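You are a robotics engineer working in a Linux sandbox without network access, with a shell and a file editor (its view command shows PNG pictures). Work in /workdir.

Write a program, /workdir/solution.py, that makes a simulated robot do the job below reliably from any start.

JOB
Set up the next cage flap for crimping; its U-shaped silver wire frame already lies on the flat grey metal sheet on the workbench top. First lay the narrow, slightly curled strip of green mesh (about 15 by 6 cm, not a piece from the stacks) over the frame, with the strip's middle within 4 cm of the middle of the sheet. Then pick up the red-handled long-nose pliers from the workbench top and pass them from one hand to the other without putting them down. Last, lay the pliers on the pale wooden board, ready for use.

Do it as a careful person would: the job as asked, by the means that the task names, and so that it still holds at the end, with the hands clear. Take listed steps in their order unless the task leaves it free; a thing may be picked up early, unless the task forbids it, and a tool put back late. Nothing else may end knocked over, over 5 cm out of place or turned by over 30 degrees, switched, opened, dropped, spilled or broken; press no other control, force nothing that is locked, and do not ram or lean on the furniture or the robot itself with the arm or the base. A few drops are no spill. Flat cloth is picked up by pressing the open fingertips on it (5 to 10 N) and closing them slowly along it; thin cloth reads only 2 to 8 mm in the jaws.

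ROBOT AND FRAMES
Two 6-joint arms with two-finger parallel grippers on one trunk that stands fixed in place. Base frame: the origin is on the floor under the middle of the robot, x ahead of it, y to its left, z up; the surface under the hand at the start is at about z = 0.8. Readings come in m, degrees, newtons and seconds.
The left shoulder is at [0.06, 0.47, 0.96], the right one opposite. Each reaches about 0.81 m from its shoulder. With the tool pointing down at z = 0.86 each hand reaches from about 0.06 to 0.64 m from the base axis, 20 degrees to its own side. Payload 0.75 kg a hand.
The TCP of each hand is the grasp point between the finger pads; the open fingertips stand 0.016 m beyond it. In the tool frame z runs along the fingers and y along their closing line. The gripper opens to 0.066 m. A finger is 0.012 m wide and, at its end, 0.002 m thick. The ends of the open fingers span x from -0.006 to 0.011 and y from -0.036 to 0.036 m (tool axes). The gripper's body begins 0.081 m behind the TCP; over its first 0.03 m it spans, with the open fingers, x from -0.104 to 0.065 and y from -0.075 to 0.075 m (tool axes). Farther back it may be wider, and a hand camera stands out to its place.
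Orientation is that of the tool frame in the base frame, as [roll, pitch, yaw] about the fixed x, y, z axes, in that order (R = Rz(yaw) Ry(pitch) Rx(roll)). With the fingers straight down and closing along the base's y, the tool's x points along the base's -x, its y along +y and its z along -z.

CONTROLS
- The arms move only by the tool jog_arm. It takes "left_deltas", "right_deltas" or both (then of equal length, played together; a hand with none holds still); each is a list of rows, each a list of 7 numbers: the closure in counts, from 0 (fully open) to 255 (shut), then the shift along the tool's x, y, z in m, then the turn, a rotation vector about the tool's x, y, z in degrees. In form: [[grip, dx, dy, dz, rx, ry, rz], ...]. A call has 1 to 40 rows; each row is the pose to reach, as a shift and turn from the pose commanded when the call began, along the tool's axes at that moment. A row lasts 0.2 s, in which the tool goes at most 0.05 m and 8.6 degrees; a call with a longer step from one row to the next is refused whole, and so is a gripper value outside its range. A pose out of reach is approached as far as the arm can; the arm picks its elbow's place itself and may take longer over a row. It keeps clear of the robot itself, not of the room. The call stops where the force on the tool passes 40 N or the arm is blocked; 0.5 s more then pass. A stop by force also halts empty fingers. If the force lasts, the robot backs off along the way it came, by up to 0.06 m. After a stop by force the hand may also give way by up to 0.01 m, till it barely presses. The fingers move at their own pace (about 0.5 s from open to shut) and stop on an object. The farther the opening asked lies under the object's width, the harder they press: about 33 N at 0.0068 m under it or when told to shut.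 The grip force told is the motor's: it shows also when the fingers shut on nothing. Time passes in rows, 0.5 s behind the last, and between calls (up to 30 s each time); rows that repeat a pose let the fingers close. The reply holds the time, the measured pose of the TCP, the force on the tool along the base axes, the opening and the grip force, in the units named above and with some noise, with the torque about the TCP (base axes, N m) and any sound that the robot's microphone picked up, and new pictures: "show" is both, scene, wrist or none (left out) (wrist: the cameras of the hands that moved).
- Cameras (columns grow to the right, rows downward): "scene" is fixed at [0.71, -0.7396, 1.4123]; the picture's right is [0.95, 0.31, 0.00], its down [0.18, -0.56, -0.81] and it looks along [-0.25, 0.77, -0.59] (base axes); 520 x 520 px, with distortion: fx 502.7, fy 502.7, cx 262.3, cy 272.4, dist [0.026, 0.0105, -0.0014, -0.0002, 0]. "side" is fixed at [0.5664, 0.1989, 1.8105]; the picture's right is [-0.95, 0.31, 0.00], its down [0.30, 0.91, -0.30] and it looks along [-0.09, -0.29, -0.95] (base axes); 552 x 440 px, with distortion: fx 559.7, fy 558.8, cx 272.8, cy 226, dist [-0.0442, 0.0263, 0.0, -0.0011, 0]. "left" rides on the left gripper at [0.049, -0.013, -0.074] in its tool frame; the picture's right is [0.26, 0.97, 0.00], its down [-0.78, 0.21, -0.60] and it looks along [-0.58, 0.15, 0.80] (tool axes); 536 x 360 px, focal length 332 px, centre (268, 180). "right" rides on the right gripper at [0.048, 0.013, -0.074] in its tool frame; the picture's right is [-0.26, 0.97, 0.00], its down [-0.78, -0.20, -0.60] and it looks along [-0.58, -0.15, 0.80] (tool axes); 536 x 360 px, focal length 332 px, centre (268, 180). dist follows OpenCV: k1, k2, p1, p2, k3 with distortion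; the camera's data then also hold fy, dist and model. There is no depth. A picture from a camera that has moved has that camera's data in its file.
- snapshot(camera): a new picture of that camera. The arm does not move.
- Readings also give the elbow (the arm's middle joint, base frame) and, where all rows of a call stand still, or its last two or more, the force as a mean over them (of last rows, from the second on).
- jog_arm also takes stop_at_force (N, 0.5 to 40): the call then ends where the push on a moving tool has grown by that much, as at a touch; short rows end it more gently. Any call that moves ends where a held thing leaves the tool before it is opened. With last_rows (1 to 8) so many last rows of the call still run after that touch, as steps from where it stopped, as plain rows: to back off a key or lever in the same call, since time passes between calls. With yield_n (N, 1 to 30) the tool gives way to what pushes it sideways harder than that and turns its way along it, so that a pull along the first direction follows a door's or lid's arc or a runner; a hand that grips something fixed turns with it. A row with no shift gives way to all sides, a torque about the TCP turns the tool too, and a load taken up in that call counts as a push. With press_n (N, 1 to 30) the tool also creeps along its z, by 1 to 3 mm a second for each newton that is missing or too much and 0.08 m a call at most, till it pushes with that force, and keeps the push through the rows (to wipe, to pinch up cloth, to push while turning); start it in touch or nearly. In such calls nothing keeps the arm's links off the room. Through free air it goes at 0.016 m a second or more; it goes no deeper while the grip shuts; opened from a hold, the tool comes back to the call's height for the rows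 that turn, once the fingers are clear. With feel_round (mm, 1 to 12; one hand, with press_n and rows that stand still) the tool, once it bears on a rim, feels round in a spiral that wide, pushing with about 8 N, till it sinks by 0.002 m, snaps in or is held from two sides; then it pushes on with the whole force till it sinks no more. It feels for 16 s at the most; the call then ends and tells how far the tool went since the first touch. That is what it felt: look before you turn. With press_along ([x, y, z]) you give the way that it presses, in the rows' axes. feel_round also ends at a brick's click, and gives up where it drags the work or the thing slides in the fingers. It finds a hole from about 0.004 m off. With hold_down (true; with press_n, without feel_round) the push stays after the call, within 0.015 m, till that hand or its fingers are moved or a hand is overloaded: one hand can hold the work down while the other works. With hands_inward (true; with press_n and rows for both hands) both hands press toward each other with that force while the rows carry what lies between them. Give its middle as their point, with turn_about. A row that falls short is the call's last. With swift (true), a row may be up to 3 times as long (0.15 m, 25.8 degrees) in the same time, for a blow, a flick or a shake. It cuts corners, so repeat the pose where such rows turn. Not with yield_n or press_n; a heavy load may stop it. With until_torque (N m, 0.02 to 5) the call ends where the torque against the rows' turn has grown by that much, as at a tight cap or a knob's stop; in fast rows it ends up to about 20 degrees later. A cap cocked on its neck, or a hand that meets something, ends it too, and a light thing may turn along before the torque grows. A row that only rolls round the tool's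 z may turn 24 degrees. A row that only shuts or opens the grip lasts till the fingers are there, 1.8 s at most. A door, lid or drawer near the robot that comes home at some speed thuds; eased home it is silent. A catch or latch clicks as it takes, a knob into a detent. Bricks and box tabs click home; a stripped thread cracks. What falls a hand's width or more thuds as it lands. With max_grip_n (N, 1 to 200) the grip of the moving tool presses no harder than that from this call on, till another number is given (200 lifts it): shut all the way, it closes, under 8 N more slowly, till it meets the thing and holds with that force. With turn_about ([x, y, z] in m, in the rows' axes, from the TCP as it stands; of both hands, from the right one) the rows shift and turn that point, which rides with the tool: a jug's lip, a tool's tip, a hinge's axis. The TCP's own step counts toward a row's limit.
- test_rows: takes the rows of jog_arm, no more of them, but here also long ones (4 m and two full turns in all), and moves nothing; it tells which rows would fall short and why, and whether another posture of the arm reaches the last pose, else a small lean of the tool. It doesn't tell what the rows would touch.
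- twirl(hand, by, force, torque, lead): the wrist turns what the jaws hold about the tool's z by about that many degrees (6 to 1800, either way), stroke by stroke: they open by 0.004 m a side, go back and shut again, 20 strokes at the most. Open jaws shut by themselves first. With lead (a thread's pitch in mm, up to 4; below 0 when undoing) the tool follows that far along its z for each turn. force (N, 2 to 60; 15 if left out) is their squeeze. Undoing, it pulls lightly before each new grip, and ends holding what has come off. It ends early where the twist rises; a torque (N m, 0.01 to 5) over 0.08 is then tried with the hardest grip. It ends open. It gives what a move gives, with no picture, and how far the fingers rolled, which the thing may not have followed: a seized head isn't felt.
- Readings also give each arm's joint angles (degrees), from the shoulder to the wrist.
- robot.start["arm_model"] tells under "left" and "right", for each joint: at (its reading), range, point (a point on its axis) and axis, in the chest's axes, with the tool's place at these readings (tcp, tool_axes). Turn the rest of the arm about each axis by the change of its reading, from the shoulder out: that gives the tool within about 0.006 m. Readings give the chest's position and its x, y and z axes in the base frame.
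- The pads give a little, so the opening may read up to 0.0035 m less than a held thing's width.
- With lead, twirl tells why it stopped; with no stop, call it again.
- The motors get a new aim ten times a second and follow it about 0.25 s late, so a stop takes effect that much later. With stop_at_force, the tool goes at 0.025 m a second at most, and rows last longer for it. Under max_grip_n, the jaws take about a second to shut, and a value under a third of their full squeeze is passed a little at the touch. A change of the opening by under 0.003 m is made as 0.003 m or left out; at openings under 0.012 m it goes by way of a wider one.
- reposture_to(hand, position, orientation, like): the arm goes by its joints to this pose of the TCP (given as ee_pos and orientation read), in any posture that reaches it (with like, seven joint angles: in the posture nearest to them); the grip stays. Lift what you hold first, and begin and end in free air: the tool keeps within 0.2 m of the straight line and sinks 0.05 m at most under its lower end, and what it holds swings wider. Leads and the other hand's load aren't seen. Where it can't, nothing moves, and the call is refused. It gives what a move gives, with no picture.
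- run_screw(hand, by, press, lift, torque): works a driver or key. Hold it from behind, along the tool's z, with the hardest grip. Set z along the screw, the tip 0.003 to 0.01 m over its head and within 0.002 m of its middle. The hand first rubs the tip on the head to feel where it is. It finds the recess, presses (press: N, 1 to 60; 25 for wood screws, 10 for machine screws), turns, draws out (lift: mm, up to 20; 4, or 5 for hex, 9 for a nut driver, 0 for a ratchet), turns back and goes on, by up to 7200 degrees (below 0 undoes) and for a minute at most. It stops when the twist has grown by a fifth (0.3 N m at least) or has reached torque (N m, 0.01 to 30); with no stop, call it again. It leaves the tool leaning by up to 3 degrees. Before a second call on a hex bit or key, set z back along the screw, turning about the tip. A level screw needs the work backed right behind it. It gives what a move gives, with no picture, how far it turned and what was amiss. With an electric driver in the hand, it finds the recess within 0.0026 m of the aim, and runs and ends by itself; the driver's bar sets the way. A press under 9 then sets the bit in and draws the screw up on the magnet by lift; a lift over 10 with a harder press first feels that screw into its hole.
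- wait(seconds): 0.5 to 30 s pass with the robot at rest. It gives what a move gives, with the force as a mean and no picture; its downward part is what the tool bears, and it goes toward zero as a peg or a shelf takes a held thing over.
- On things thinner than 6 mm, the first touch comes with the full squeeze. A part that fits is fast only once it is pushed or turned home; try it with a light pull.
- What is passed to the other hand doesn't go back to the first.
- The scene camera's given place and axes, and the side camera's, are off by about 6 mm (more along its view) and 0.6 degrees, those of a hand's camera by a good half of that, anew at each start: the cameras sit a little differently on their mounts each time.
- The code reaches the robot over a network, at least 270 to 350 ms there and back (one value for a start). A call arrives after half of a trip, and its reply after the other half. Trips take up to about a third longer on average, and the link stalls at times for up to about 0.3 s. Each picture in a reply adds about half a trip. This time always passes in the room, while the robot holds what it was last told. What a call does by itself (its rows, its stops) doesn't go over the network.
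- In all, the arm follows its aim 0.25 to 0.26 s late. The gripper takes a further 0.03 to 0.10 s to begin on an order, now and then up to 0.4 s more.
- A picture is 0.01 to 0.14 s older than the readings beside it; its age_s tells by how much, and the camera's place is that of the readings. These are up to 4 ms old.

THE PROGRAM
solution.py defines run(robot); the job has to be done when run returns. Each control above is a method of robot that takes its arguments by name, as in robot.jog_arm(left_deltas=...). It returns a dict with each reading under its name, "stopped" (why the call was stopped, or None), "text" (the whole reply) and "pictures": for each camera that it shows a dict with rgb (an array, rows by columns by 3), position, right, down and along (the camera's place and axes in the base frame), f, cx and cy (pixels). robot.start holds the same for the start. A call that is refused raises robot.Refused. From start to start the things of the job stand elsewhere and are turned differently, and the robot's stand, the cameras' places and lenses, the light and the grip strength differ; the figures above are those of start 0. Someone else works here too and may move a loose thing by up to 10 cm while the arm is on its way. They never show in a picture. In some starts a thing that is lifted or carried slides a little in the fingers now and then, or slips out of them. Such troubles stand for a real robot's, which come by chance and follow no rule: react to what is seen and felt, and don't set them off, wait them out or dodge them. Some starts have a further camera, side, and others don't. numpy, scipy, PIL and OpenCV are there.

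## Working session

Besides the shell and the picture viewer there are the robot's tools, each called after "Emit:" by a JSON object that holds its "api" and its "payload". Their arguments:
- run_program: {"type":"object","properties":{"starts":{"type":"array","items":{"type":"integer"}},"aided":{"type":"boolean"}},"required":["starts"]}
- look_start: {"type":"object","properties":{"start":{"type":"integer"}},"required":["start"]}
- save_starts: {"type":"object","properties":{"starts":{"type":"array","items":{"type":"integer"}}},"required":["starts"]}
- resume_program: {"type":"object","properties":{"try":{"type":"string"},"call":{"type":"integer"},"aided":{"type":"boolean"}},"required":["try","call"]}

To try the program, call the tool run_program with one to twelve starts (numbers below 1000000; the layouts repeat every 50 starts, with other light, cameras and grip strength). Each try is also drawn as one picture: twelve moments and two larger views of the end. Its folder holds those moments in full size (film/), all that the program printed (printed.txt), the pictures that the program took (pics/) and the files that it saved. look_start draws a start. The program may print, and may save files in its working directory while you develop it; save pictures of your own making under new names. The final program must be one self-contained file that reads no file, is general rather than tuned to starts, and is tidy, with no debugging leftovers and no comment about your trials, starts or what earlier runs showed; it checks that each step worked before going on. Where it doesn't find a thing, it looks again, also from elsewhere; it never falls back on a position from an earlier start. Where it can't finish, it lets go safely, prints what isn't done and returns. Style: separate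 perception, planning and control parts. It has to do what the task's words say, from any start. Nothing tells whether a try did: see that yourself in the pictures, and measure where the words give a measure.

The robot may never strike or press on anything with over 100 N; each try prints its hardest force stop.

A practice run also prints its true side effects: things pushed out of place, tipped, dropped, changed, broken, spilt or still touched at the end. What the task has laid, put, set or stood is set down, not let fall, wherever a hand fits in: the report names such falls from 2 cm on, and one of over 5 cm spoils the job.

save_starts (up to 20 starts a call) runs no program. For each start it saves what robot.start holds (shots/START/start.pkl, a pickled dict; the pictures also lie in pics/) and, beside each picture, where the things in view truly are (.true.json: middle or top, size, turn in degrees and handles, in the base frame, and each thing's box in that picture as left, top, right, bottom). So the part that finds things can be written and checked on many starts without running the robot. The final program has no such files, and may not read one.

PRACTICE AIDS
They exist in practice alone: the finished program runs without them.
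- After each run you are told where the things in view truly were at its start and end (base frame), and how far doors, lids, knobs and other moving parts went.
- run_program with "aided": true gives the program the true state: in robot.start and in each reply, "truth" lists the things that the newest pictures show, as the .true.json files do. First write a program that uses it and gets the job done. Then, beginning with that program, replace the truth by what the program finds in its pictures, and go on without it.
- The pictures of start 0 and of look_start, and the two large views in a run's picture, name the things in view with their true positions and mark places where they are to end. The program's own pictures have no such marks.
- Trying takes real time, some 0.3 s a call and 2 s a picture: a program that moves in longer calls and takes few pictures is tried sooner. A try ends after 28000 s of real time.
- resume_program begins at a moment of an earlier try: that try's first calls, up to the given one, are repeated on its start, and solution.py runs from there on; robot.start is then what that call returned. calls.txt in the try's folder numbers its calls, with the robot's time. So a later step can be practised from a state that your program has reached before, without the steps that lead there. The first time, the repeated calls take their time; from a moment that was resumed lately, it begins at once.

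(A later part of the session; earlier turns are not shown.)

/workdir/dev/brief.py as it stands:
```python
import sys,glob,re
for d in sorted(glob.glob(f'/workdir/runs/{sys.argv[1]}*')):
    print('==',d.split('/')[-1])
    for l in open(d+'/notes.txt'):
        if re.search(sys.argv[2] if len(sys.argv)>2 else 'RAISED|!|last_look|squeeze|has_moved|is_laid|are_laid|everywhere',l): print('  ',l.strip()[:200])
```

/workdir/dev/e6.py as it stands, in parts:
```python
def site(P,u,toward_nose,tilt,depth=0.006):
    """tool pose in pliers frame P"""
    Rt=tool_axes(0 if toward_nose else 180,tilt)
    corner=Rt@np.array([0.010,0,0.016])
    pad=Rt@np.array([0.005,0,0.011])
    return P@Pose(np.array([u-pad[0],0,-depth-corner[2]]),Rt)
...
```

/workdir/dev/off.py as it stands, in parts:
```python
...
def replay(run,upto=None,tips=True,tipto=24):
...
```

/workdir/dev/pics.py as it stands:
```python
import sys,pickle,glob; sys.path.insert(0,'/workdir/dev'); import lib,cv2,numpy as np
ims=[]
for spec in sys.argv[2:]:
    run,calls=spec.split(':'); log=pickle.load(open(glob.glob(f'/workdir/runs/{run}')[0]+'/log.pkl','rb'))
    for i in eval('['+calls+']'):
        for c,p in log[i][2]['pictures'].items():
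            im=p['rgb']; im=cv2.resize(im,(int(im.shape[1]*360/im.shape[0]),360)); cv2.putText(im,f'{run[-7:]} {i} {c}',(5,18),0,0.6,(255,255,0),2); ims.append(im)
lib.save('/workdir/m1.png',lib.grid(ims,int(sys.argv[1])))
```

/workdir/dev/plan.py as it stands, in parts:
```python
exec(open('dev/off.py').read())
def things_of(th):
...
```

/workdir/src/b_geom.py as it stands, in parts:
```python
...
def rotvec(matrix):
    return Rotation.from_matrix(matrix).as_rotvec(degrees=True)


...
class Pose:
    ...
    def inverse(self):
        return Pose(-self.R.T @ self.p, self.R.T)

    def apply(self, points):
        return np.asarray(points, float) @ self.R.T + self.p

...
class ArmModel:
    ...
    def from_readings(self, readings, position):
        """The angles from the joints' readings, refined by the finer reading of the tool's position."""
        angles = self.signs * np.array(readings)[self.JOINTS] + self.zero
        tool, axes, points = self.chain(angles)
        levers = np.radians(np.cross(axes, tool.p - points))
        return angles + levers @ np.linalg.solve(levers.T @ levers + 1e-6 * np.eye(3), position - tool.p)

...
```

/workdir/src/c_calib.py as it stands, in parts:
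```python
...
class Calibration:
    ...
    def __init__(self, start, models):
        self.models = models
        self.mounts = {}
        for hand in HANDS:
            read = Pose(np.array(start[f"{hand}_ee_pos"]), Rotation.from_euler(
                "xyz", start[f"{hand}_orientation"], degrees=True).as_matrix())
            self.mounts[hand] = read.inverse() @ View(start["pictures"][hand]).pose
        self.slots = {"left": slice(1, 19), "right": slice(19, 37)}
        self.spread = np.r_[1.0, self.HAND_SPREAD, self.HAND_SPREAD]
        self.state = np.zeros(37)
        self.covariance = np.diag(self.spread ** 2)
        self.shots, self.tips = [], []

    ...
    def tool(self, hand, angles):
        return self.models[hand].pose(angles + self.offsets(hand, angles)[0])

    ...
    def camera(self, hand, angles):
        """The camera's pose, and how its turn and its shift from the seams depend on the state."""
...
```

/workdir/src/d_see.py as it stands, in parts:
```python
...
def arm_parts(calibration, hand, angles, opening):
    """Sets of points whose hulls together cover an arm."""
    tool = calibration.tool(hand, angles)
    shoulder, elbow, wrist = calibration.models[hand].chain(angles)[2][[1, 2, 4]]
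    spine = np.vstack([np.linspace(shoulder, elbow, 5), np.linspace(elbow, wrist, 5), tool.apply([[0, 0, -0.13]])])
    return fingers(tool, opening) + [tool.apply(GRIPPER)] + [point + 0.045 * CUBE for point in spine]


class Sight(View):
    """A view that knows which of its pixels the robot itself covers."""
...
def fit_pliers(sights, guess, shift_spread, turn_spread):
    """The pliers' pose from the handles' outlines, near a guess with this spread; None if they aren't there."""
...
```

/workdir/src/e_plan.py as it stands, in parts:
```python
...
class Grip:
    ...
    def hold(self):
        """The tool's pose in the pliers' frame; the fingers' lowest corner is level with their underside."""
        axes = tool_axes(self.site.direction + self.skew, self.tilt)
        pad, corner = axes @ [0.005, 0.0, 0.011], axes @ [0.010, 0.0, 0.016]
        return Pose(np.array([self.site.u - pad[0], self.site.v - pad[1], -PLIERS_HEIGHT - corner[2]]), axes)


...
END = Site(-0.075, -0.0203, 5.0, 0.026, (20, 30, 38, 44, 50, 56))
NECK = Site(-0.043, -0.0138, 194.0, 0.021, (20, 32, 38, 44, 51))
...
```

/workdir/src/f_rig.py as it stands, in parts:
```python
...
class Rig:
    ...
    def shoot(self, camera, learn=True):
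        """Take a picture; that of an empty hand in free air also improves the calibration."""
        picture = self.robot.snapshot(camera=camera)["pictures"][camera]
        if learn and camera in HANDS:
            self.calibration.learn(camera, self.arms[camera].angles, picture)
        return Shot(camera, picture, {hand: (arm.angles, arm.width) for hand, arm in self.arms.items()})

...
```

```bash
cd /workdir; ls runs | tail -32; du -sh runs; df -h /workdir | tail -1; python3 dev/brief.py 03[6-9] 'held_pliers|squeeze|meeting|RAISED|!' | cut -c1-170 | head -120
```

```text
022_start9
023_start9
024_start9
025_start9
026_start9
027_start9
028_start9
029_start9
030_start9
031_start9
032_start9
033_start1
033_start3
033_start5
034_start10
034_start16
034_start3
034_start6
035_start11
035_start13
035_start22
035_start39
035_start9
036_start15
037_start15
037_start28
038_start23
038_start30
039_start11
039_start17
039_start22
039_start36
2.2G	runs
/dev/vda        252G  3.8G   78G   5% /
== 036_start15
   40 squeeze 6 -> None w12.6
   52 squeeze 6 -> None w13.3
   ! 54 jog_arm ['stopped in row 4 (right hand): the held thing left the tool; the commanded pose is now the measured one']
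   54 trace [1] 0.006 RAISED the right hand was stopped: stopped in row 4 (right hand): the held thing left the tool; the commanded pose is now the measured one
   64 squeeze 12 -> None w15.0
   75 squeeze 6 -> None w12.9
   85 squeeze 14 -> None w13.1
   95 squeeze 14 -> None w13.1
   105 squeeze 12 -> None w15.2
   115 squeeze 14 -> None w11.5
   125 squeeze 200 -> None w0.0
   ! 130 jog_arm ['stops so far: 1, the hardest at 40 N', 'stopped in row 10 (right hand): the force on the tool passed its limit at 40 N (the readings are from after the
   130 swing (0.736,-0.047,0.843 y170 t50) RAISED the right hand was stopped: stopped in row 10 (right hand): the force on the tool passed its limit at 40 N (the readings
   ! 131 reposture_to ['stops so far: 1, the hardest at 40 N']
   ! 132 jog_arm ['stops so far: 2, the hardest at 40 N', 'stopped in row 6 (right hand): the force on the tool passed its limit at 40 N (the readings are from after the 
   132 trace [1] 0.005 RAISED the right hand was stopped: stopped in row 6 (right hand): the force on the tool passed its limit at 40 N (the readings are from after the s
== 037_start15
   40 squeeze 14 -> None w12.2
   ! 52 jog_arm ['stopped in row 7 (right hand): the held thing left the tool; the commanded pose is now the measured one']
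   52 squeeze 10 RAISED the right hand was stopped: stopped in row 7 (right hand): the held thing left the tool; the commanded pose is now the measured one
   ! 60 jog_arm ['stops so far: 1, the hardest at 40 N', 'stopped in row 3 (right hand): the force on the tool passed its limit at 40 N (the readings are from after the s
   60 trace [1] 0.004 RAISED the right hand was stopped: stopped in row 3 (right hand): the force on the tool passed its limit at 40 N (the readings are from after the st
== 037_start28
   39 squeeze 14 -> None w11.8
   51 squeeze 10 -> None w11.8
   61 squeeze 12 -> None w15.0
   74 squeeze 14 -> None w10.6
   87 squeeze 10 -> None w11.2
   97 squeeze 12 -> None w15.0
   107 squeeze 20 -> None w11.2
   117 squeeze 14 -> None w12.2
   128 squeeze 12 -> None w15.0
   139 squeeze 14 -> None w10.2
   149 squeeze 10 -> None w7.0
   159 squeeze 14 -> None w9.0
   169 squeeze 12 -> None w15.0
   ! 180 jog_arm ['stopped in row 2 (right hand): the held thing left the tool; the commanded pose is now the measured one']
   180 squeeze 10 RAISED the right hand was stopped: stopped in row 2 (right hand): the held thing left the tool; the commanded pose is now the measured one
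   192 squeeze 20 -> None w8.6
   202 squeeze 14 -> None w8.3
   ! 204 jog_arm ['stopped in row 4 (right hand): the held thing left the tool; the commanded pose is now the measured one']
   204 trace [1] 0.006 RAISED the right hand was stopped: stopped in row 4 (right hand): the held thing left the tool; the commanded pose is now the measured one
   213 squeeze 14 -> None w8.3
   ! 215 jog_arm ['stopped in row 4 (right hand): the held thing left the tool; the commanded pose is now the measured one']
   215 trace [1] 0.006 RAISED the right hand was stopped: stopped in row 4 (right hand): the held thing left the tool; the commanded pose is now the measured one
   224 squeeze 10 -> None w8.3
   235 squeeze 14 -> None w6.1
   246 squeeze 12 -> None w15.0
   257 squeeze 10 -> None w6.7
   267 squeeze 20 -> None w6.7
   277 squeeze 12 -> None w15.0
   ! 287 jog_arm ['stopped in row 4 (right hand): the held thing left the tool; the commanded pose is now the measured one']
   287 squeeze 14 RAISED the right hand was stopped: stopped in row 4 (right hand): the held thing left the tool; the commanded pose is now the measured one
== 038_start23
   48 squeeze 12 -> None w15.0
   60 squeeze 14 -> None w11.0
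   73 squeeze 14 -> None w9.1
   83 squeeze 12 -> None w15.0
   94 squeeze 14 -> None w6.6
   105 squeeze 14 -> None w11.0
   115 squeeze 12 -> None w15.0
   129 squeeze 14 -> None w8.8
   142 squeeze 14 -> None w6.6
   153 squeeze 12 -> None w15.0
   166 squeeze 14 -> None w11.7
   178 squeeze 14 -> None w9.3
   188 squeeze 12 -> None w15.0
   201 squeeze 14 -> None w6.4
   214 squeeze 14 -> None w10.9
   224 squeeze 12 -> None w14.9
   238 squeeze 14 -> None w8.3
   250 squeeze 14 -> None w6.1
   260 squeeze 12 -> None w15.2
   273 squeeze 14 -> None w11.0
   287 squeeze 14 -> None w9.0
   297 squeeze 12 -> None w15.0
   310 squeeze 14 -> None w6.4
   ! 312 jog_arm ['stopped in row 3 (right hand): the held thing left the tool; the commanded pose is now the measured one']
   312 trace [1] 0.006 RAISED the right hand was stopped: stopped in row 3 (right hand): the held thing left the tool; the commanded pose is now the measured one
   321 squeeze 12 -> None w14.9
   336 squeeze 14 -> None w11.0
   349 squeeze 14 -> None w9.3
   360 squeeze 12 -> None w14.9
   372 squeeze 14 -> None w6.6
   386 squeeze 14 -> None w10.9
   396 squeeze 12 -> None w15.0
   408 squeeze 14 -> None w8.8
   420 squeeze 14 -> None w6.1
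   431 squeeze 12 -> None w15.0
   ! 445 jog_arm ['stopped in row 5 (right hand): the held thing left the tool; the commanded pose is now the measured one']
   445 squeeze 14 RAISED the right hand was stopped: stopped in row 5 (right hand): the held thing left the tool; the commanded pose is now the measured one
   454 squeeze 12 -> None w14.9
   466 squeeze 14 -> None w9.9
   479 squeeze 14 -> None w7.0
   ! 481 jog_arm ['stopped in row 3 (right hand): the held thing left the tool; the commanded pose is now the measured one']
   481 trace [1] 0.006 RAISED the right hand was stopped: stopped in row 3 (right hand): the held thing left the tool; the commanded pose is now the measured one
== 038_start30
   48 squeeze 12 -> None w15.1
   62 squeeze 14 -> None w11.9
   75 squeeze 14 -> None w9.0
   85 squeeze 12 -> None w14.8
   96 squeeze 14 -> None w7.0
   109 squeeze 14 -> None w11.6
   119 squeeze 12 -> None w14.8
   132 squeeze 14 -> None w9.9
   144 squeeze 14 -> None w7.5
   154 squeeze 12 -> None w15.1
   168 squeeze 14 -> None w11.9
   181 squeeze 14 -> None w9.6
   191 squeeze 12 -> None w15.1
   202 squeeze 14 -> None w7.2
   214 squeeze 14 -> None w11.6
   224 squeeze 12 -> None w15.1
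   237 squeeze 14 -> None w9.0
   249 squeeze 14 -> None w6.7
   259 squeeze 12 -> None w15.1
   271 squeeze 14 -> None w11.9
   282 squeeze 14 -> None w9.9
   292 squeeze 12 -> None w15.1
```

```bash
cd /workdir; for r in 035_start9 039_start11 039_start22 039_start36; do echo == $r; grep -n -A22 'meeting' runs/$r/notes.txt | cut -c1-175 | head -26; done
```

```text
== 035_start9
78:82 meeting [l NECK t44 k0.0] [r END t44 k0.0] -> (0.440,-0.000,0.868 y76 t0) 
79-83 swing (0.443,-0.041,0.879 y90 t44) . -> None err [2.8 1.5 1.6] dz -3.1 0.9 F [17.8, -18.5, -7.6] e55 p45
80-84 swing (0.369,-0.077,1.002 y-148 t0) -> None err [ 2.1 -2.2  1.7] dz -1.7 0.4 F [-14.8, -17.3, -5.8] e48 p92
81-85 held_pliers [1] (0.442,0.001,0.865 y76 t1) -> (0.440,0.002,0.869 y76 t0) 
82-86 swing (0.435,-0.111,0.913 y-100 t44) None -> None err [-0.7 -3.   2.1] dz -1.0 0.6 F [15.8, 10.2, -4.0] e89 p40
83-87 trace [1] 0.005 -> None err [ 0.4 -0.6 -0.2] dz -0.1 0.5 F [17.1, 9.0, -3.6] e90 p39
84-88 held_pliers [2] (0.442,0.001,0.865 y76 t1) -> (0.441,0.002,0.867 y77 t2) 
85-90 trace [1] 0.005 -> None err [4.2 0.1 2.7] dz -4.9 0.9 F [-14.1, -9.4, 1.2] e88 p40
86-91 trace [1] 0.005 -> None err [-0.8  0.2  1. ] dz -0.2 0.5 F [2.3, 1.8, -7.9] e87 p40
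87-92 trace [1] 0.004 -> None err [2.8 0.1 1.1] dz -2.8 0.5 F [-13.2, -11.5, 3.3] e85 p38
88-93 trace [1] 0.005 -> None err [ 2.1 -0.6  1.1] dz -2.3 0.5 F [-1.8, -0.5, -9.4] e85 p38
89-94 squeeze 200 -> None w10.4
90-96 trace [2] 0.008 -> None err [-3.3  1.  -3.2] dz 4.6 0.5 F [17.8, -15.5, -3.0] e57 p51
91-98 swing (0.220,0.380,1.080 y180 t10) -> None err [ 3.6  1.2 -7.6] dz 8.1 2.6 F [9.1, -5.8, 4.4] e101 p104
92-99 swing (0.380,0.104,0.863 y-80 t44) . -> None err [4.5 2.5 2.6] dz -5.0 0.8 F [-18.1, -22.1, 1.5] e47 p48
93-100 trace [1] 0.005 -> None err [1.8 1.7 2.5] dz -3.1 0.5 F [-13.0, -16.7, 1.9] e46 p48
94-103 search [3] . -> <(0.354,0.159,0.815 y96 t0) 0.7097> board_cue
95-103 has_moved board right -> False 
96-104 trace [1] 0.008 -> None err [-2.5 -0.9 -2.1] dz 3.3 0.5 F [5.3, 4.7, 4.5] e46 p47
97-105 trace [1] 0.004 -> None err [-2.  -1.8 -1.1] dz 2.2 0.7 F [6.8, 6.4, 6.8] e47 p45
98-107 trace [2] 0.008 -> None err [1.5 0.4 1.8] dz -2.4 0.2 F [16.0, 21.3, -4.4] e53 p49
99-108 set_down r (0.353,0.182,0.822 y94 t0) -> None 
100-109 swing (0.273,0.034,0.964 y-115 t20) -> None err [-0.4  1.5 -1. ] dz 1.1 0.4 F [11.0, 22.4, 2.5] e64 p60
== 039_start11
115:118 meeting [l NECK t44 k0.0] [r END t44 k0.0] -> (0.360,0.050,0.868 y76 t0) 
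116-119 swing (0.363,0.009,0.879 y90 t44) . -> None err [-2.   2.2 -1.4] dz 2.4 0.6 F [15.0, -13.1, -6.8] e84 p35
117-120 trace [1] 0.005 -> None err [ 0.  -0.6  0.4] dz -0.3 0.5 F [2.0, -1.8, 3.4] e85 p35
118-121 swing (0.283,-0.025,1.004 y-148 t0) -> None err [ 1.4 -0.8  6.1] dz -6.1 1.0 F [-9.1, -18.6, -6.2] e49 p92
119-122 held_pliers [1] (0.360,0.050,0.868 y76 t0) -> (0.357,0.052,0.869 y75 t0) 
120-123 swing (0.351,-0.060,0.913 y-100 t44) None -> None err [0.6 0.4 2.8] dz -2.4 0.5 F [10.7, 12.0, -4.0] e98 p29
121-124 held_pliers [2] (0.360,0.050,0.868 y76 t0) -> (0.357,0.053,0.871 y77 t4) 
122-126 trace [1] 0.005 -> None err [ 2.  -0.9  1. ] dz -2.1 0.5 F [2.2, 1.7, 5.3] e100 p26
123-127 trace [1] 0.005 -> None err [2.1 1.6 1.1] dz -2.3 0.7 F [5.0, 5.9, -7.0] e100 p27
124-128 trace [1] 0.005 -> None err [-1.2  0.9 -0.7] dz 1.4 0.3 F [10.7, 11.0, -4.8] e100 p27
125-129 trace [1] 0.004 -> None err [ 0.3  0.4 -0.1] dz -0.1 0.4 F [-8.1, -10.7, 4.6] e97 p25
126-130 squeeze 200 -> None w10.4
127-132 trace [2] 0.008 -> None err [-3.3 -0.6 -3.4] dz 4.7 0.2 F [11.7, -12.9, -3.3] e86 p42
128-134 swing (0.220,0.380,1.080 y180 t10) -> None err [ 3.8  2.7 -5.6] dz 6.2 2.0 F [8.7, -5.8, 6.5] e101 p104
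129-135 swing (0.348,0.181,0.863 y-108 t44) . -> None err [ 5.3 -3.3  3.3] dz -6.1 1.0 F [-13.5, -30.8, 0.7] e37 p33
130-136 trace [1] 0.005 -> None err [ 4.1 -0.8  4.4] dz -6.0 0.3 F [13.5, 26.2, -3.3] e37 p32
131-137 trace [1] 0.005 -> None err [5.3 1.6 4.4] dz -6.8 0.7 F [12.1, 25.4, -7.1] e37 p33
132-138 trace [1] 0.005 -> None err [2.9 0.8 1.4] dz -3.0 0.9 F [9.5, 20.4, -7.9] e37 p33
133-141 search [3] . -> <(0.359,0.402,0.815 y89 t0) 0.7099> board_cue
134-141 has_moved board right -> True 
135-142 squeeze 200 -> None w10.3
136-143 trace [1] 0.008 -> None err [-4.  -0.2 -2.4] dz 4.5 0.7 F [2.4, 5.7, 5.0] e39 p29
137-144 trace [1] 0.005 -> None err [ 0.6 -0.  -0.1] dz -0.3 0.6 F [-8.7, -18.2, 4.2] e39 p29
== 039_start22
114:115 meeting [r NECK t44 k0.0] [l END t44 k0.0] -> (0.360,-0.050,0.868 y-104 t0) 
115-116 swing (0.357,-0.009,0.879 y-90 t44) . -> None err [-6.6 -0.  -2.3] dz 6.2 0.8 F [12.5, 14.3, -7.7] e85 p34
116-117 trace [1] 0.005 -> None err [0.2 0.4 0.6] dz -0.6 0.0 F [1.3, 3.0, 4.3] e86 p34
117-118 swing (0.292,0.049,0.995 y140 t10) -> None err [1.8 1.4 3.9] dz -4.2 0.7 F [-7.4, 16.1, -4.6] e67 p75
118-119 held_pliers [1] (0.360,-0.050,0.867 y-104 t0) -> (0.361,-0.051,0.869 y-104 t2) 
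119-120 swing (0.365,0.062,0.912 y79 t44) None -> None err [-0.7  0.5  0.7] dz -0.0 0.3 F [2.6, -3.0, 5.8] e88 p47
120-121 held_pliers [2] (0.360,-0.050,0.867 y-104 t0) -> (0.361,-0.050,0.866 y-104 t5) 
121-123 trace [1] 0.005 -> None err [ 1.  -1.5  0.6] dz -1.0 0.5 F [-12.6, 11.6, 0.9] e82 p50
122-124 trace [1] 0.005 -> None err [-1.  -0.2  0.4] dz 0.4 0.5 F [-9.7, 7.7, 2.6] e82 p50
123-125 trace [1] 0.004 -> None err [ 0.3  0.1 -0. ] dz -0.2 0.3 F [-11.5, 12.1, 3.0] e81 p48
124-126 squeeze 200 -> None w10.3
125-   ! 127 jog_arm ['stopped in row 2 (left hand): the held thing left the tool; the commanded pose is now the measured one']
126-130 trace [2] 0.008 -> None err [-1.6  0.2 -1. ] dz 1.9 0.6 F [9.7, 12.8, -5.1] e87 p41
127-132 squeeze 200 -> None w0.0
128-134 trace [2] 0.008 -> None err [ 1.7 -0.8  0.2] dz -1.3 0.6 F [-1.4, -0.1, -9.3] e80 p56
129-136 swing (0.220,0.380,1.080 y180 t10) -> None err [ 3.9  1.1 -5.8] dz 6.4 1.0 F [10.6, -5.7, 6.7] e100 p105
130-137 swing (0.240,-0.330,1.080 y180 t10) -> None err [ 2.4 -0.9 -5.3] dz 5.6 1.5 F [10.7, 8.8, 6.0] e95 p101
131-138 swing (0.266,0.241,1.009 y137 t0) -> None err [ 1.9 -0.7  2.4] dz -2.4 0.7 F [-8.1, 8.9, -4.7] e98 p80
132-139 search [1] . -> <(0.353,0.200,0.815 y114 t0) 0.7822> board_cue
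133-139 search [1] . -> <(0.357,-0.039,0.807 y-105 t0) 0.8397> red_cue
134-139 measure_pliers [1] -> (0.356,-0.039,0.807 y-105 t0) 
135-139 pliers_are_laid -> False 
136-140 swing (0.331,0.049,0.913 y125 t0) -> None err [1.1 1.1 4. ] dz -4.0 0.3 F [-9.4, 16.7, -2.1] e60 p77
== 039_start36
140:141 meeting [r NECK t44 k0.0] [l END t44 k0.0] -> (0.360,-0.075,0.868 y-104 t0) 
141-142 swing (0.357,-0.034,0.879 y-90 t44) . -> None err [-4.8 -2.8 -3.1] dz 5.6 0.8 F [12.3, 12.5, -6.5] e91 p34
142-143 trace [1] 0.005 -> None err [-0.1  2.3  1.8] dz -1.2 0.4 F [0.3, 1.6, 3.4] e91 p35
143-144 trace [1] 0.005 -> None err [2.1 0.9 0.1] dz -1.5 0.3 F [1.3, 1.2, 1.8] e91 p35
144-145 swing (0.300,0.024,0.988 y140 t10) -> None err [ 0.9 -0.8  4. ] dz -4.1 0.7 F [-7.5, 16.5, -2.8] e60 p78
145-146 held_pliers [1] (0.359,-0.077,0.865 y-104 t0) -> (0.363,-0.079,0.864 y-105 t2) 
146-147 swing (0.367,0.035,0.905 y79 t45) None -> None err [-0.9  0.4 -0.5] dz 1.0 0.3 F [2.6, -2.8, 6.3] e85 p46
147-148 held_pliers [2] (0.359,-0.077,0.865 y-104 t0) -> (0.363,-0.079,0.867 y-105 t4) 
148-150 trace [1] 0.005 -> None err [0.8 0.1 0.2] dz -0.7 0.3 F [-10.3, 11.1, 4.0] e85 p43
149-151 trace [1] 0.004 -> None err [ 0.5 -0.5 -0.3] dz -0.2 0.2 F [-10.4, 11.5, 2.9] e83 p42
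150-152 squeeze 200 -> None w10.6
151-154 trace [2] 0.008 -> None err [-1.  -0.7 -2.8] dz 2.7 0.5 F [10.9, 10.5, -3.9] e93 p42
152-156 swing (0.240,-0.330,1.080 y180 t10) -> None err [ 1.8  1.1 -6.6] dz 6.8 2.1 F [10.0, 7.3, 6.2] e95 p101
153-158 swing (0.381,0.126,0.863 y-175 t44) . -> None err [1.8 2.5 2.1] dz -2.7 0.8 F [1.2, -1.7, 5.2] e97 p49
154-159 trace [1] 0.005 -> None err [-0.1  0.9 -0.5] dz 0.4 0.2 F [1.4, 0.6, 3.4] e98 p49
155-162 search [3] . -> <(0.429,0.147,0.815 y0 t0) 0.6983> board_cue
156-162 has_moved board left -> False 
157-163 trace [1] 0.008 -> None err [ 0.8 -0.5  0.1] dz -0.6 0.3 F [-0.9, -0.1, 4.2] e98 p48
158-164 trace [1] 0.004 -> None err [-3.2 -3.3 -2.3] dz 3.9 0.9 F [-0.9, -2.0, 6.7] e98 p47
159-166 trace [2] 0.008 -> None err [2.6 0.5 3.1] dz -4.1 0.3 F [7.6, -12.9, -5.9] e99 p53
160-167 set_down l (0.461,0.147,0.822 y0 t0) -> None 
161-168 swing (0.355,0.188,1.004 y139 t0) -> None err [-0.4  1.1  2.3] dz -2.3 0.4 F [0.4, -0.6, -8.6] e78 p83
162-169 search [1] . -> <(0.438,0.147,0.815 y-1 t0) 0.6307> board_cue
```

```bash
cd /workdir; sed -n '134,175p' runs/039_start11/notes.txt | cut -c1-170; ls runs/039_start22 runs/039_start22/film; python3 dev/pics.py 3 039_start11:141 039_start36:162 035_start9:103
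```

```text
141 has_moved board right -> True 
142 squeeze 200 -> None w10.3
143 trace [1] 0.008 -> None err [-4.  -0.2 -2.4] dz 4.5 0.7 F [2.4, 5.7, 5.0] e39 p29
144 trace [1] 0.005 -> None err [ 0.6 -0.  -0.1] dz -0.3 0.6 F [-8.7, -18.2, 4.2] e39 p29
145 trace [1] 0.004 -> None err [-7.9 -1.2 -5. ] dz 9.1 0.9 F [-1.3, -3.3, 9.0] e39 p27
146 trace [1] 0.004 -> None err [-13.8  -1.3  -9.1] dz 16.1 1.5 F [-9.5, -20.6, 13.7] e39 p27
148 trace [2] 0.008 -> None err [-8.  -0.2 -4.6] dz 8.9 1.5 F [9.1, 20.6, -5.3] e51 p27
149 set_down r (0.359,0.261,0.807 y67 t0) -> None 
150 swing (0.240,-0.330,1.080 y180 t10) -> None err [  3.1  -1.9 -10.8] dz 11.2 3.1 F [8.7, 6.4, 5.1] e95 p101
151 swing (0.248,0.182,0.926 y-109 t40) -> None err [6.2 0.7 5.2] dz -8.0 1.0 F [-5.3, -24.3, -0.2] e44 p41
152 search [1] . -> <(0.360,0.434,0.815 y87 t0) 0.732> board_cue
152 search [1] . -> <(0.362,0.272,0.807 y68 t0) 0.6303> red_cue
152 measure_pliers [1] -> (0.358,0.268,0.807 y70 t0) 
152 pliers_are_laid -> False 
153 swing (0.275,0.106,0.894 y-112 t30) -> None err [4.9 1.3 7.4] dz -8.8 0.7 F [7.6, 21.5, -3.0] e60 p42
154 search [1] . -> <(0.359,0.269,0.807 y68 t0) 0.8568> red_cue
154 measure_pliers [1] -> (0.357,0.269,0.807 y70 t0) 
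154 choose_hand -> <Move inf None None .> 
155 trace [2] 0.008 -> None err [ 0.3 -0.6 -0.5] dz 0.3 0.2 F [-1.1, -2.4, -9.2] e60 p50
156 swing (0.240,-0.330,1.080 y180 t10) -> None err [ 1.6 -2.1 -4.6] dz 4.8 1.6 F [9.1, 7.0, 5.3] e96 p101
157 swing (0.216,0.138,0.961 y-108 t40) -> None err [4.4 1.7 2.6] dz -4.9 0.8 F [-4.8, -20.2, -0.7] e62 p37
158 search [1] . -> <(0.362,0.435,0.815 y86 t0) 0.6882> board_cue
158 search [1] . -> <(0.361,0.270,0.807 y68 t0) 0.7808> red_cue
158 measure_pliers [1] -> (0.357,0.267,0.807 y70 t0) 
158 pliers_are_laid -> False 
159 swing (0.274,0.105,0.894 y-112 t30) -> None err [0.3 2.  0.5] dz -0.5 0.3 F [-8.2, -19.4, -0.4] e61 p42
160 search [1] . -> <(0.358,0.268,0.807 y68 t0) 0.8562> red_cue
160 measure_pliers [1] -> (0.356,0.267,0.807 y70 t0) 
160 choose_hand -> <Move inf None None .> 
161 swing (0.240,-0.330,1.080 y180 t10) -> None err [-2.6 -1.2 -2.4] dz 1.9 1.3 F [9.1, 7.2, 4.4] e96 p101
162 swing (0.217,0.139,0.961 y-108 t40) -> None err [ 5.2 -0.7  2.4] dz -5.2 0.8 F [-3.8, -18.9, -1.3] e61 p37
163 search [1] . -> <(0.362,0.438,0.815 y86 t0) 0.6973> board_cue
163 search [1] . -> <(0.362,0.272,0.807 y68 t0) 0.7785> red_cue
163 measure_pliers [1] -> (0.358,0.268,0.807 y70 t0) 
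163 pliers_are_laid -> False 
164 swing (0.274,0.106,0.894 y-112 t30) -> None err [-1.6  0.4 -0.6] dz 1.4 0.1 F [-6.2, -16.4, -0.7] e60 p42
165 search [1] . -> <(0.359,0.269,0.807 y68 t0) 0.8651> red_cue
165 measure_pliers [1] -> (0.357,0.268,0.807 y70 t0) 
165 choose_hand -> <Move inf None None .> 
166 swing (0.240,-0.330,1.080 y180 t10) -> None err [-1.7 -0.3 -3.5] dz 3.2 1.2 F [9.9, 6.5, 4.3] e96 p101
167 swing (0.217,0.142,0.961 y-108 t40) -> None err [6.4 1.9 3.8] dz -7.0 1.0 F [-4.1, -19.5, -0.8] e61 p37
168 search [1] . -> <(0.362,0.437,0.815 y86 t0) 0.6748> board_cue
runs/039_start22:
calls.txt
film
film.png
log.pkl
notes.txt
pics
printed.txt
solution.py

runs/039_start22/film:
00_0s.png
01_23s.png
02_53s.png
03_77s.png
04_93s.png
05_117s.png
06_140s.png
07_177s.png
08_211s.png
09_249s.png
10_310s.png
11_347s.png
```

View /workdir/m1.png

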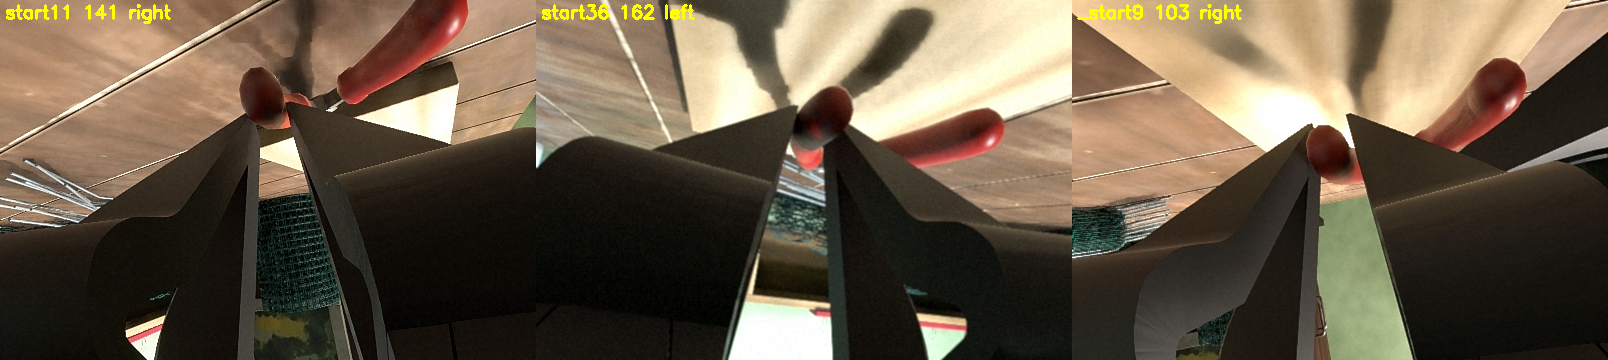

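```bash
cd /workdir; python3 dev/brief.py 03[345] 'held_pliers|meeting' | cut -c1-130; cat runs/039_start22/printed.txt; grep -c . runs/039_start17/notes.txt; python3 dev/brief.py 039_start17 'RAISED|!|last_look|squeeze|measure_pl' | cut -c1-150 | head -30
```

```text
== 033_start1
   62 meeting [r END t50 k0.0] [l NECK t44 k0.0] -> (0.400,-0.000,0.868 y85 t0)
   65 held_pliers [1] (0.401,-0.001,0.872 y85 t0) -> (0.389,-0.001,0.869 y86 t3)
   68 held_pliers [2] (0.401,-0.001,0.872 y85 t0) -> (0.386,-0.000,0.875 y87 t1)
== 033_start3
   60 meeting [l END t38 k0.0] [r NECK t51 k0.0] -> (0.360,-0.050,0.868 y-95 t0)
   64 held_pliers [1] (0.360,-0.050,0.869 y-95 t0) RAISED the pliers' handles did not show in the other hand
   81 meeting [l END t44 k0.0] [r NECK t51 k0.0] -> (0.360,-0.050,0.868 y-95 t0)
   85 held_pliers [1] (0.360,-0.049,0.866 y-95 t1) RAISED the pliers' handles did not show in the other hand
   102 meeting [l END t44 k0.0] [r NECK t51 k0.0] -> (0.360,-0.050,0.868 y-95 t0)
   106 held_pliers [1] (0.360,-0.051,0.867 y-95 t0) RAISED the pliers' handles did not show in the other hand
   125 meeting [l END t44 k0.0] [r NECK t51 k0.0] -> (0.360,-0.050,0.868 y-95 t0)
   129 held_pliers [1] (0.360,-0.051,0.870 y-95 t1) RAISED the pliers' handles did not show in the other hand
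   147 meeting [l END t44 k0.0] [r NECK t51 k0.0] -> (0.360,-0.050,0.868 y-95 t0)
   150 held_pliers [1] (0.360,-0.049,0.866 y-95 t0) RAISED the pliers' handles did not show in the other hand
   168 meeting [l END t44 k0.0] [r NECK t51 k0.0] -> (0.360,-0.050,0.868 y-95 t0)
   172 held_pliers [1] (0.362,-0.050,0.866 y-95 t0) RAISED the pliers' handles did not show in the other hand
   191 meeting [l END t44 k0.0] [r NECK t51 k0.0] -> (0.360,-0.050,0.868 y-95 t0)
   195 held_pliers [1] (0.361,-0.050,0.866 y-95 t0) RAISED the pliers' handles did not show in the other hand
   212 meeting [l END t44 k0.0] [r NECK t51 k0.0] -> (0.360,-0.050,0.868 y-95 t0)
   215 held_pliers [1] (0.359,-0.049,0.865 y-95 t0) RAISED the pliers' handles did not show in the other hand
   234 meeting [l END t44 k0.0] [r NECK t51 k0.0] -> (0.360,-0.050,0.868 y-95 t0)
   238 held_pliers [1] (0.360,-0.050,0.866 y-95 t0) RAISED the pliers' handles did not show in the other hand
   257 meeting [l END t44 k0.0] [r NECK t51 k0.0] -> (0.360,-0.050,0.868 y-95 t0)
   261 held_pliers [1] (0.361,-0.050,0.869 y-96 t0) RAISED the pliers' handles did not show in the other hand
== 033_start5
   59 meeting [r END t44 k0.0] [l NECK t44 k0.0] -> (0.400,-0.000,0.868 y85 t0)
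   62 held_pliers [1] (0.401,0.001,0.869 y85 t0) -> (0.400,0.000,0.870 y85 t3)
   64 held_pliers [2] (0.401,0.001,0.869 y85 t0) -> (0.397,0.001,0.874 y87 t1)
== 034_start10
   63 meeting [r END t44 k0.0] [l NECK t44 k0.0] -> (0.440,-0.000,0.868 y85 t0)
   67 held_pliers [1] (0.439,-0.001,0.866 y85 t0) -> (0.448,-0.003,0.866 y85 t3)
   69 held_pliers [2] (0.439,-0.001,0.866 y85 t0) -> (0.447,-0.003,0.867 y86 t2)
== 034_start16
   66 meeting [r NECK t44 k0.0] [l END t44 k0.0] -> (0.360,-0.050,0.868 y-104 t0)
   69 held_pliers [1] (0.360,-0.050,0.864 y-104 t0) -> (0.363,-0.050,0.864 y-105 t1)
   71 held_pliers [2] (0.360,-0.050,0.864 y-104 t0) -> (0.360,-0.049,0.868 y-105 t1)
== 034_start3
   65 meeting [l END t38 k0.0] [r NECK t51 k0.0] -> (0.360,-0.050,0.868 y-95 t0)
   68 held_pliers [1] (0.360,-0.051,0.869 y-95 t0) -> (0.383,-0.049,0.867 y-94 t4)
   70 held_pliers [2] (0.360,-0.051,0.869 y-95 t0) -> (0.380,-0.050,0.871 y-91 t4)
== 034_start6
   63 meeting [l NECK t38 k0.0] [r END t50 k0.0] -> (0.360,0.050,0.868 y76 t0)
   67 held_pliers [1] (0.359,0.050,0.866 y76 t0) -> (0.371,0.048,0.869 y76 t3)
   70 held_pliers [2] (0.359,0.050,0.866 y76 t0) -> (0.367,0.048,0.878 y77 t5)
== 035_start11
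== 035_start13
   78 meeting [r NECK t44 k0.0] [l END t44 k0.0] -> (0.360,-0.100,0.868 y-104 t0)
   82 held_pliers [1] (0.360,-0.099,0.871 y-104 t0) -> (0.366,-0.100,0.869 y-105 t0)
   86 held_pliers [2] (0.360,-0.099,0.871 y-104 t0) -> (0.367,-0.099,0.867 y-105 t6)
== 035_start22
== 035_start39
   79 meeting [l NECK t44 k0.0] [r END t44 k0.0] -> (0.400,0.075,0.868 y76 t0)
   83 held_pliers [1] (0.399,0.075,0.868 y76 t0) -> (0.397,0.076,0.875 y76 t1)
   85 held_pliers [2] (0.399,0.075,0.868 y76 t0) -> (0.398,0.076,0.873 y77 t1)
== 035_start9
   82 meeting [l NECK t44 k0.0] [r END t44 k0.0] -> (0.440,-0.000,0.868 y76 t0)
   85 held_pliers [1] (0.442,0.001,0.865 y76 t1) -> (0.440,0.002,0.869 y76 t0)
   88 held_pliers [2] (0.442,0.001,0.865 y76 t1) -> (0.441,0.002,0.867 y77 t2)
Trying again: the fingertips did not come level with the pliers' jaws.
Trying again: the right hand was stopped: stopped in row 2 (left hand): the held thing left the tool; the commanded pose is now the measured one.
Done: the strip lies over the frame, and the pliers changed hands and lie on the board.
119
== 039_start17
   38 squeeze 6 -> None w60.6
   56 measure_pliers [1] -> (0.715,-0.008,0.807 y-152 t0)
   56 measure_pliers [1] -> (0.715,-0.008,0.807 y-152 t0)
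   58 measure_pliers [2] -> (0.716,-0.008,0.807 y-152 t0)
   58 last_look [r (0.041, 0.0) t57 k0] . -> Move 13.7 [r (0.041, 0.0) t57 k10] (0.649,-0.051,0.807 y-142 t0)
   68 squeeze 14 -> None w7.7
   ! 69 jog_arm ['stopped in row 3 (right hand): the held thing left the tool; the commanded pose is now the measured one']
   69 trace [12] 0.008 RAISED the right hand was stopped: stopped in row 3 (right hand): the held thing left the tool; the commanded pose is now the m
   79 measure_pliers [1] -> (0.733,0.015,0.807 y-142 t0)
   84 measure_pliers [1] -> (0.737,0.014,0.807 y-144 t0)
   87 measure_pliers [1] -> (0.738,0.014,0.807 y-143 t0)
   92 measure_pliers [1] -> (0.731,0.013,0.807 y-143 t0)
   98 measure_pliers [1] -> (0.736,0.016,0.807 y-144 t0)
   103 measure_pliers [1] -> (0.734,0.016,0.807 y-142 t0)
   109 measure_pliers [1] -> (0.740,0.014,0.807 y-143 t0)
   114 measure_pliers [1] -> (0.736,0.017,0.807 y-142 t0)
```

```bash
cd /workdir; cat dev/off.py; cat > dev/an32.py <<'EOF'
exec(open('dev/off.py').read())
import re,glob
for run in ['033_start1','033_start5','034_start10','034_start16','034_start3','034_start6','035_start13','035_start39','035_start9','039_start11','039_start36']:
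    log,C,V,th=replay(run)
    notes=open(f'runs/{run}/notes.txt').read()
    m=re.findall(r'meeting \[(\w) (\w+) t(\d+) k0.0\] \[(\w) (\w+) t(\d+)',notes)[-1]
    i=int(re.findall(r'(\d+) has_moved board',notes)[0])
    hand='left' if m[3]=='l' else 'right'
    grip=Grip(hand,END if m[4]=='END' else NECK,int(m[5]))
    pic=log[i][2]['pictures'][hand]
    j=max(k for k in range(i) if f'{hand}_ee_pos' in log[k][2] and log[k][0]!='snapshot')
    r=log[j][2]; ang=C.models[hand].from_readings(r[f'{hand}_joint angles'],r[f'{hand}_ee_pos'])
    sight=Sight(pic,C.camera(hand,ang)[0],arm_parts(C,hand,ang,r[f'{hand}_width'])[:2])
    guess=C.tool(hand,ang)@grip.hold.inverse()
    out=[]
    for ss,ts in ((0.005,10.0),(0.008,20.0)):
        p=fit_pliers([sight],guess,ss,ts)
        if p is None: out.append('None'); continue
        g=[grip.site.u,grip.site.v,0]
        out.append(f'shift {np.round((guess.inverse().apply(p.apply(g))-g)*1e3,1)} turn {np.round(rotvec(guess.R.T@p.R),0)}')
    print(run,m[4],m[5],i,*out,sep=' | ')
EOF
python3 dev/an32.py
```

```text
import pickle,sys,time,glob,json
sys.path.insert(0,'/workdir/dev'); import lib
exec(''.join(open(f).read() for f in sorted(glob.glob('/workdir/src/[a-e]_*.py'))))
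np.set_printoptions(suppress=True,linewidth=200,precision=1)
def replay(run,upto=None,tips=True,tipto=24):
    run=glob.glob(f'/workdir/runs/{run}')[0]
    log=pickle.load(open(f'{run}/log.pkl','rb'));st=log[0][2]
    M={h:ArmModel(st,h) for h in HANDS};C=Calibration(st,M);last=st;sh=[]
    for i,(n,kw,r) in enumerate(log):
        if 'left_ee_pos' in r: last=r
        q={h:(M[h].from_readings(last[h+'_joint angles'],last[h+'_ee_pos']),last[h+'_width']) for h in HANDS}
        for c,p in r['pictures'].items():
            if c in HANDS and (upto is None or i<=upto): C.learn(c,q[c][0],p)
            sh.append((i,c,p,q))
    if tips:
        for h in HANDS: C.learn_tips(h,[p for i,c,p,q in sh if c==h and i<=tipto])
    fx={}
    V=[]
    for i,c,p,q in sh:
        if c in HANDS:
            o=[h for h in HANDS if h!=c][0]
            v=Sight(p,C.camera(c,q[c][0])[0],fingers(C.tool(c,q[c][0]),q[c][1])+arm_parts(C,o,*q[o])); v.tool=C.tool(c,q[c][0])
        else:
            if c not in fx: fx[c]=C.fixed_view(p).pose
            v=Sight(p,fx[c],sum((arm_parts(C,h,*q[h]) for h in HANDS),[]))
        v.i,v.cam,v.truth=i,c,{t['name']:t for t in log[i][2].get('truth',[])};V.append(v)
    s=int(run.split('start')[1])%50
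    th=lib.load(s)[1] if s<40 else {}
    return log,C,V,th
STRIP_NAME='curled fifteen by six centimetre mesh panel'
def true_pliers(th):
    t=th['long-nose pliers']; P=flat_pose(*t['centre'],t['yaw']); return flat_pose(*P.apply([0.024,0.0097,0]),t['yaw'])
033_start1 | NECK | 44 | 83 | shift [-2.1 -0.9 -0.7] turn [-3.  7. -6.] | shift [-5.8 -1.7 -1.8] turn [-6.  9. -9.]
033_start5 | NECK | 44 | 77 | shift [-3.8 -0.9 -2.4] turn [-4.  9. -7.] | None
034_start10 | NECK | 44 | 81 | None | None
034_start16 | END | 44 | 85 | shift [5.  3.7 2.9] turn [-4. -6.  6.] | shift [7.  5.  1.5] turn [-3. -5.  8.]
034_start3 | NECK | 51 | 84 | None | None
034_start6 | END | 50 | 83 | shift [-1.3  3.4  1. ] turn [-5.  2. -3.] | shift [-1.3  3.5  1.1] turn [-5.  2. -2.]
035_start13 | END | 44 | 100 | shift [ 2.7  0.1 -3.2] turn [-10.   8.   0.] | shift [ 10.6   6.8 -10. ] turn [-5. 13. 12.]
035_start39 | END | 44 | 98 | shift [7.  4.2 1.8] turn [ 3. -2. 10.] | shift [8.8 5.4 0.1] turn [ 5.  1. 14.]
035_start9 | END | 44 | 103 | None | None
039_start11 | END | 44 | 141 | None | shift [ 0.5 -1.1 -0.9] turn [-14.  13.  -2.]
039_start36 | END | 44 | 162 | None | None
```

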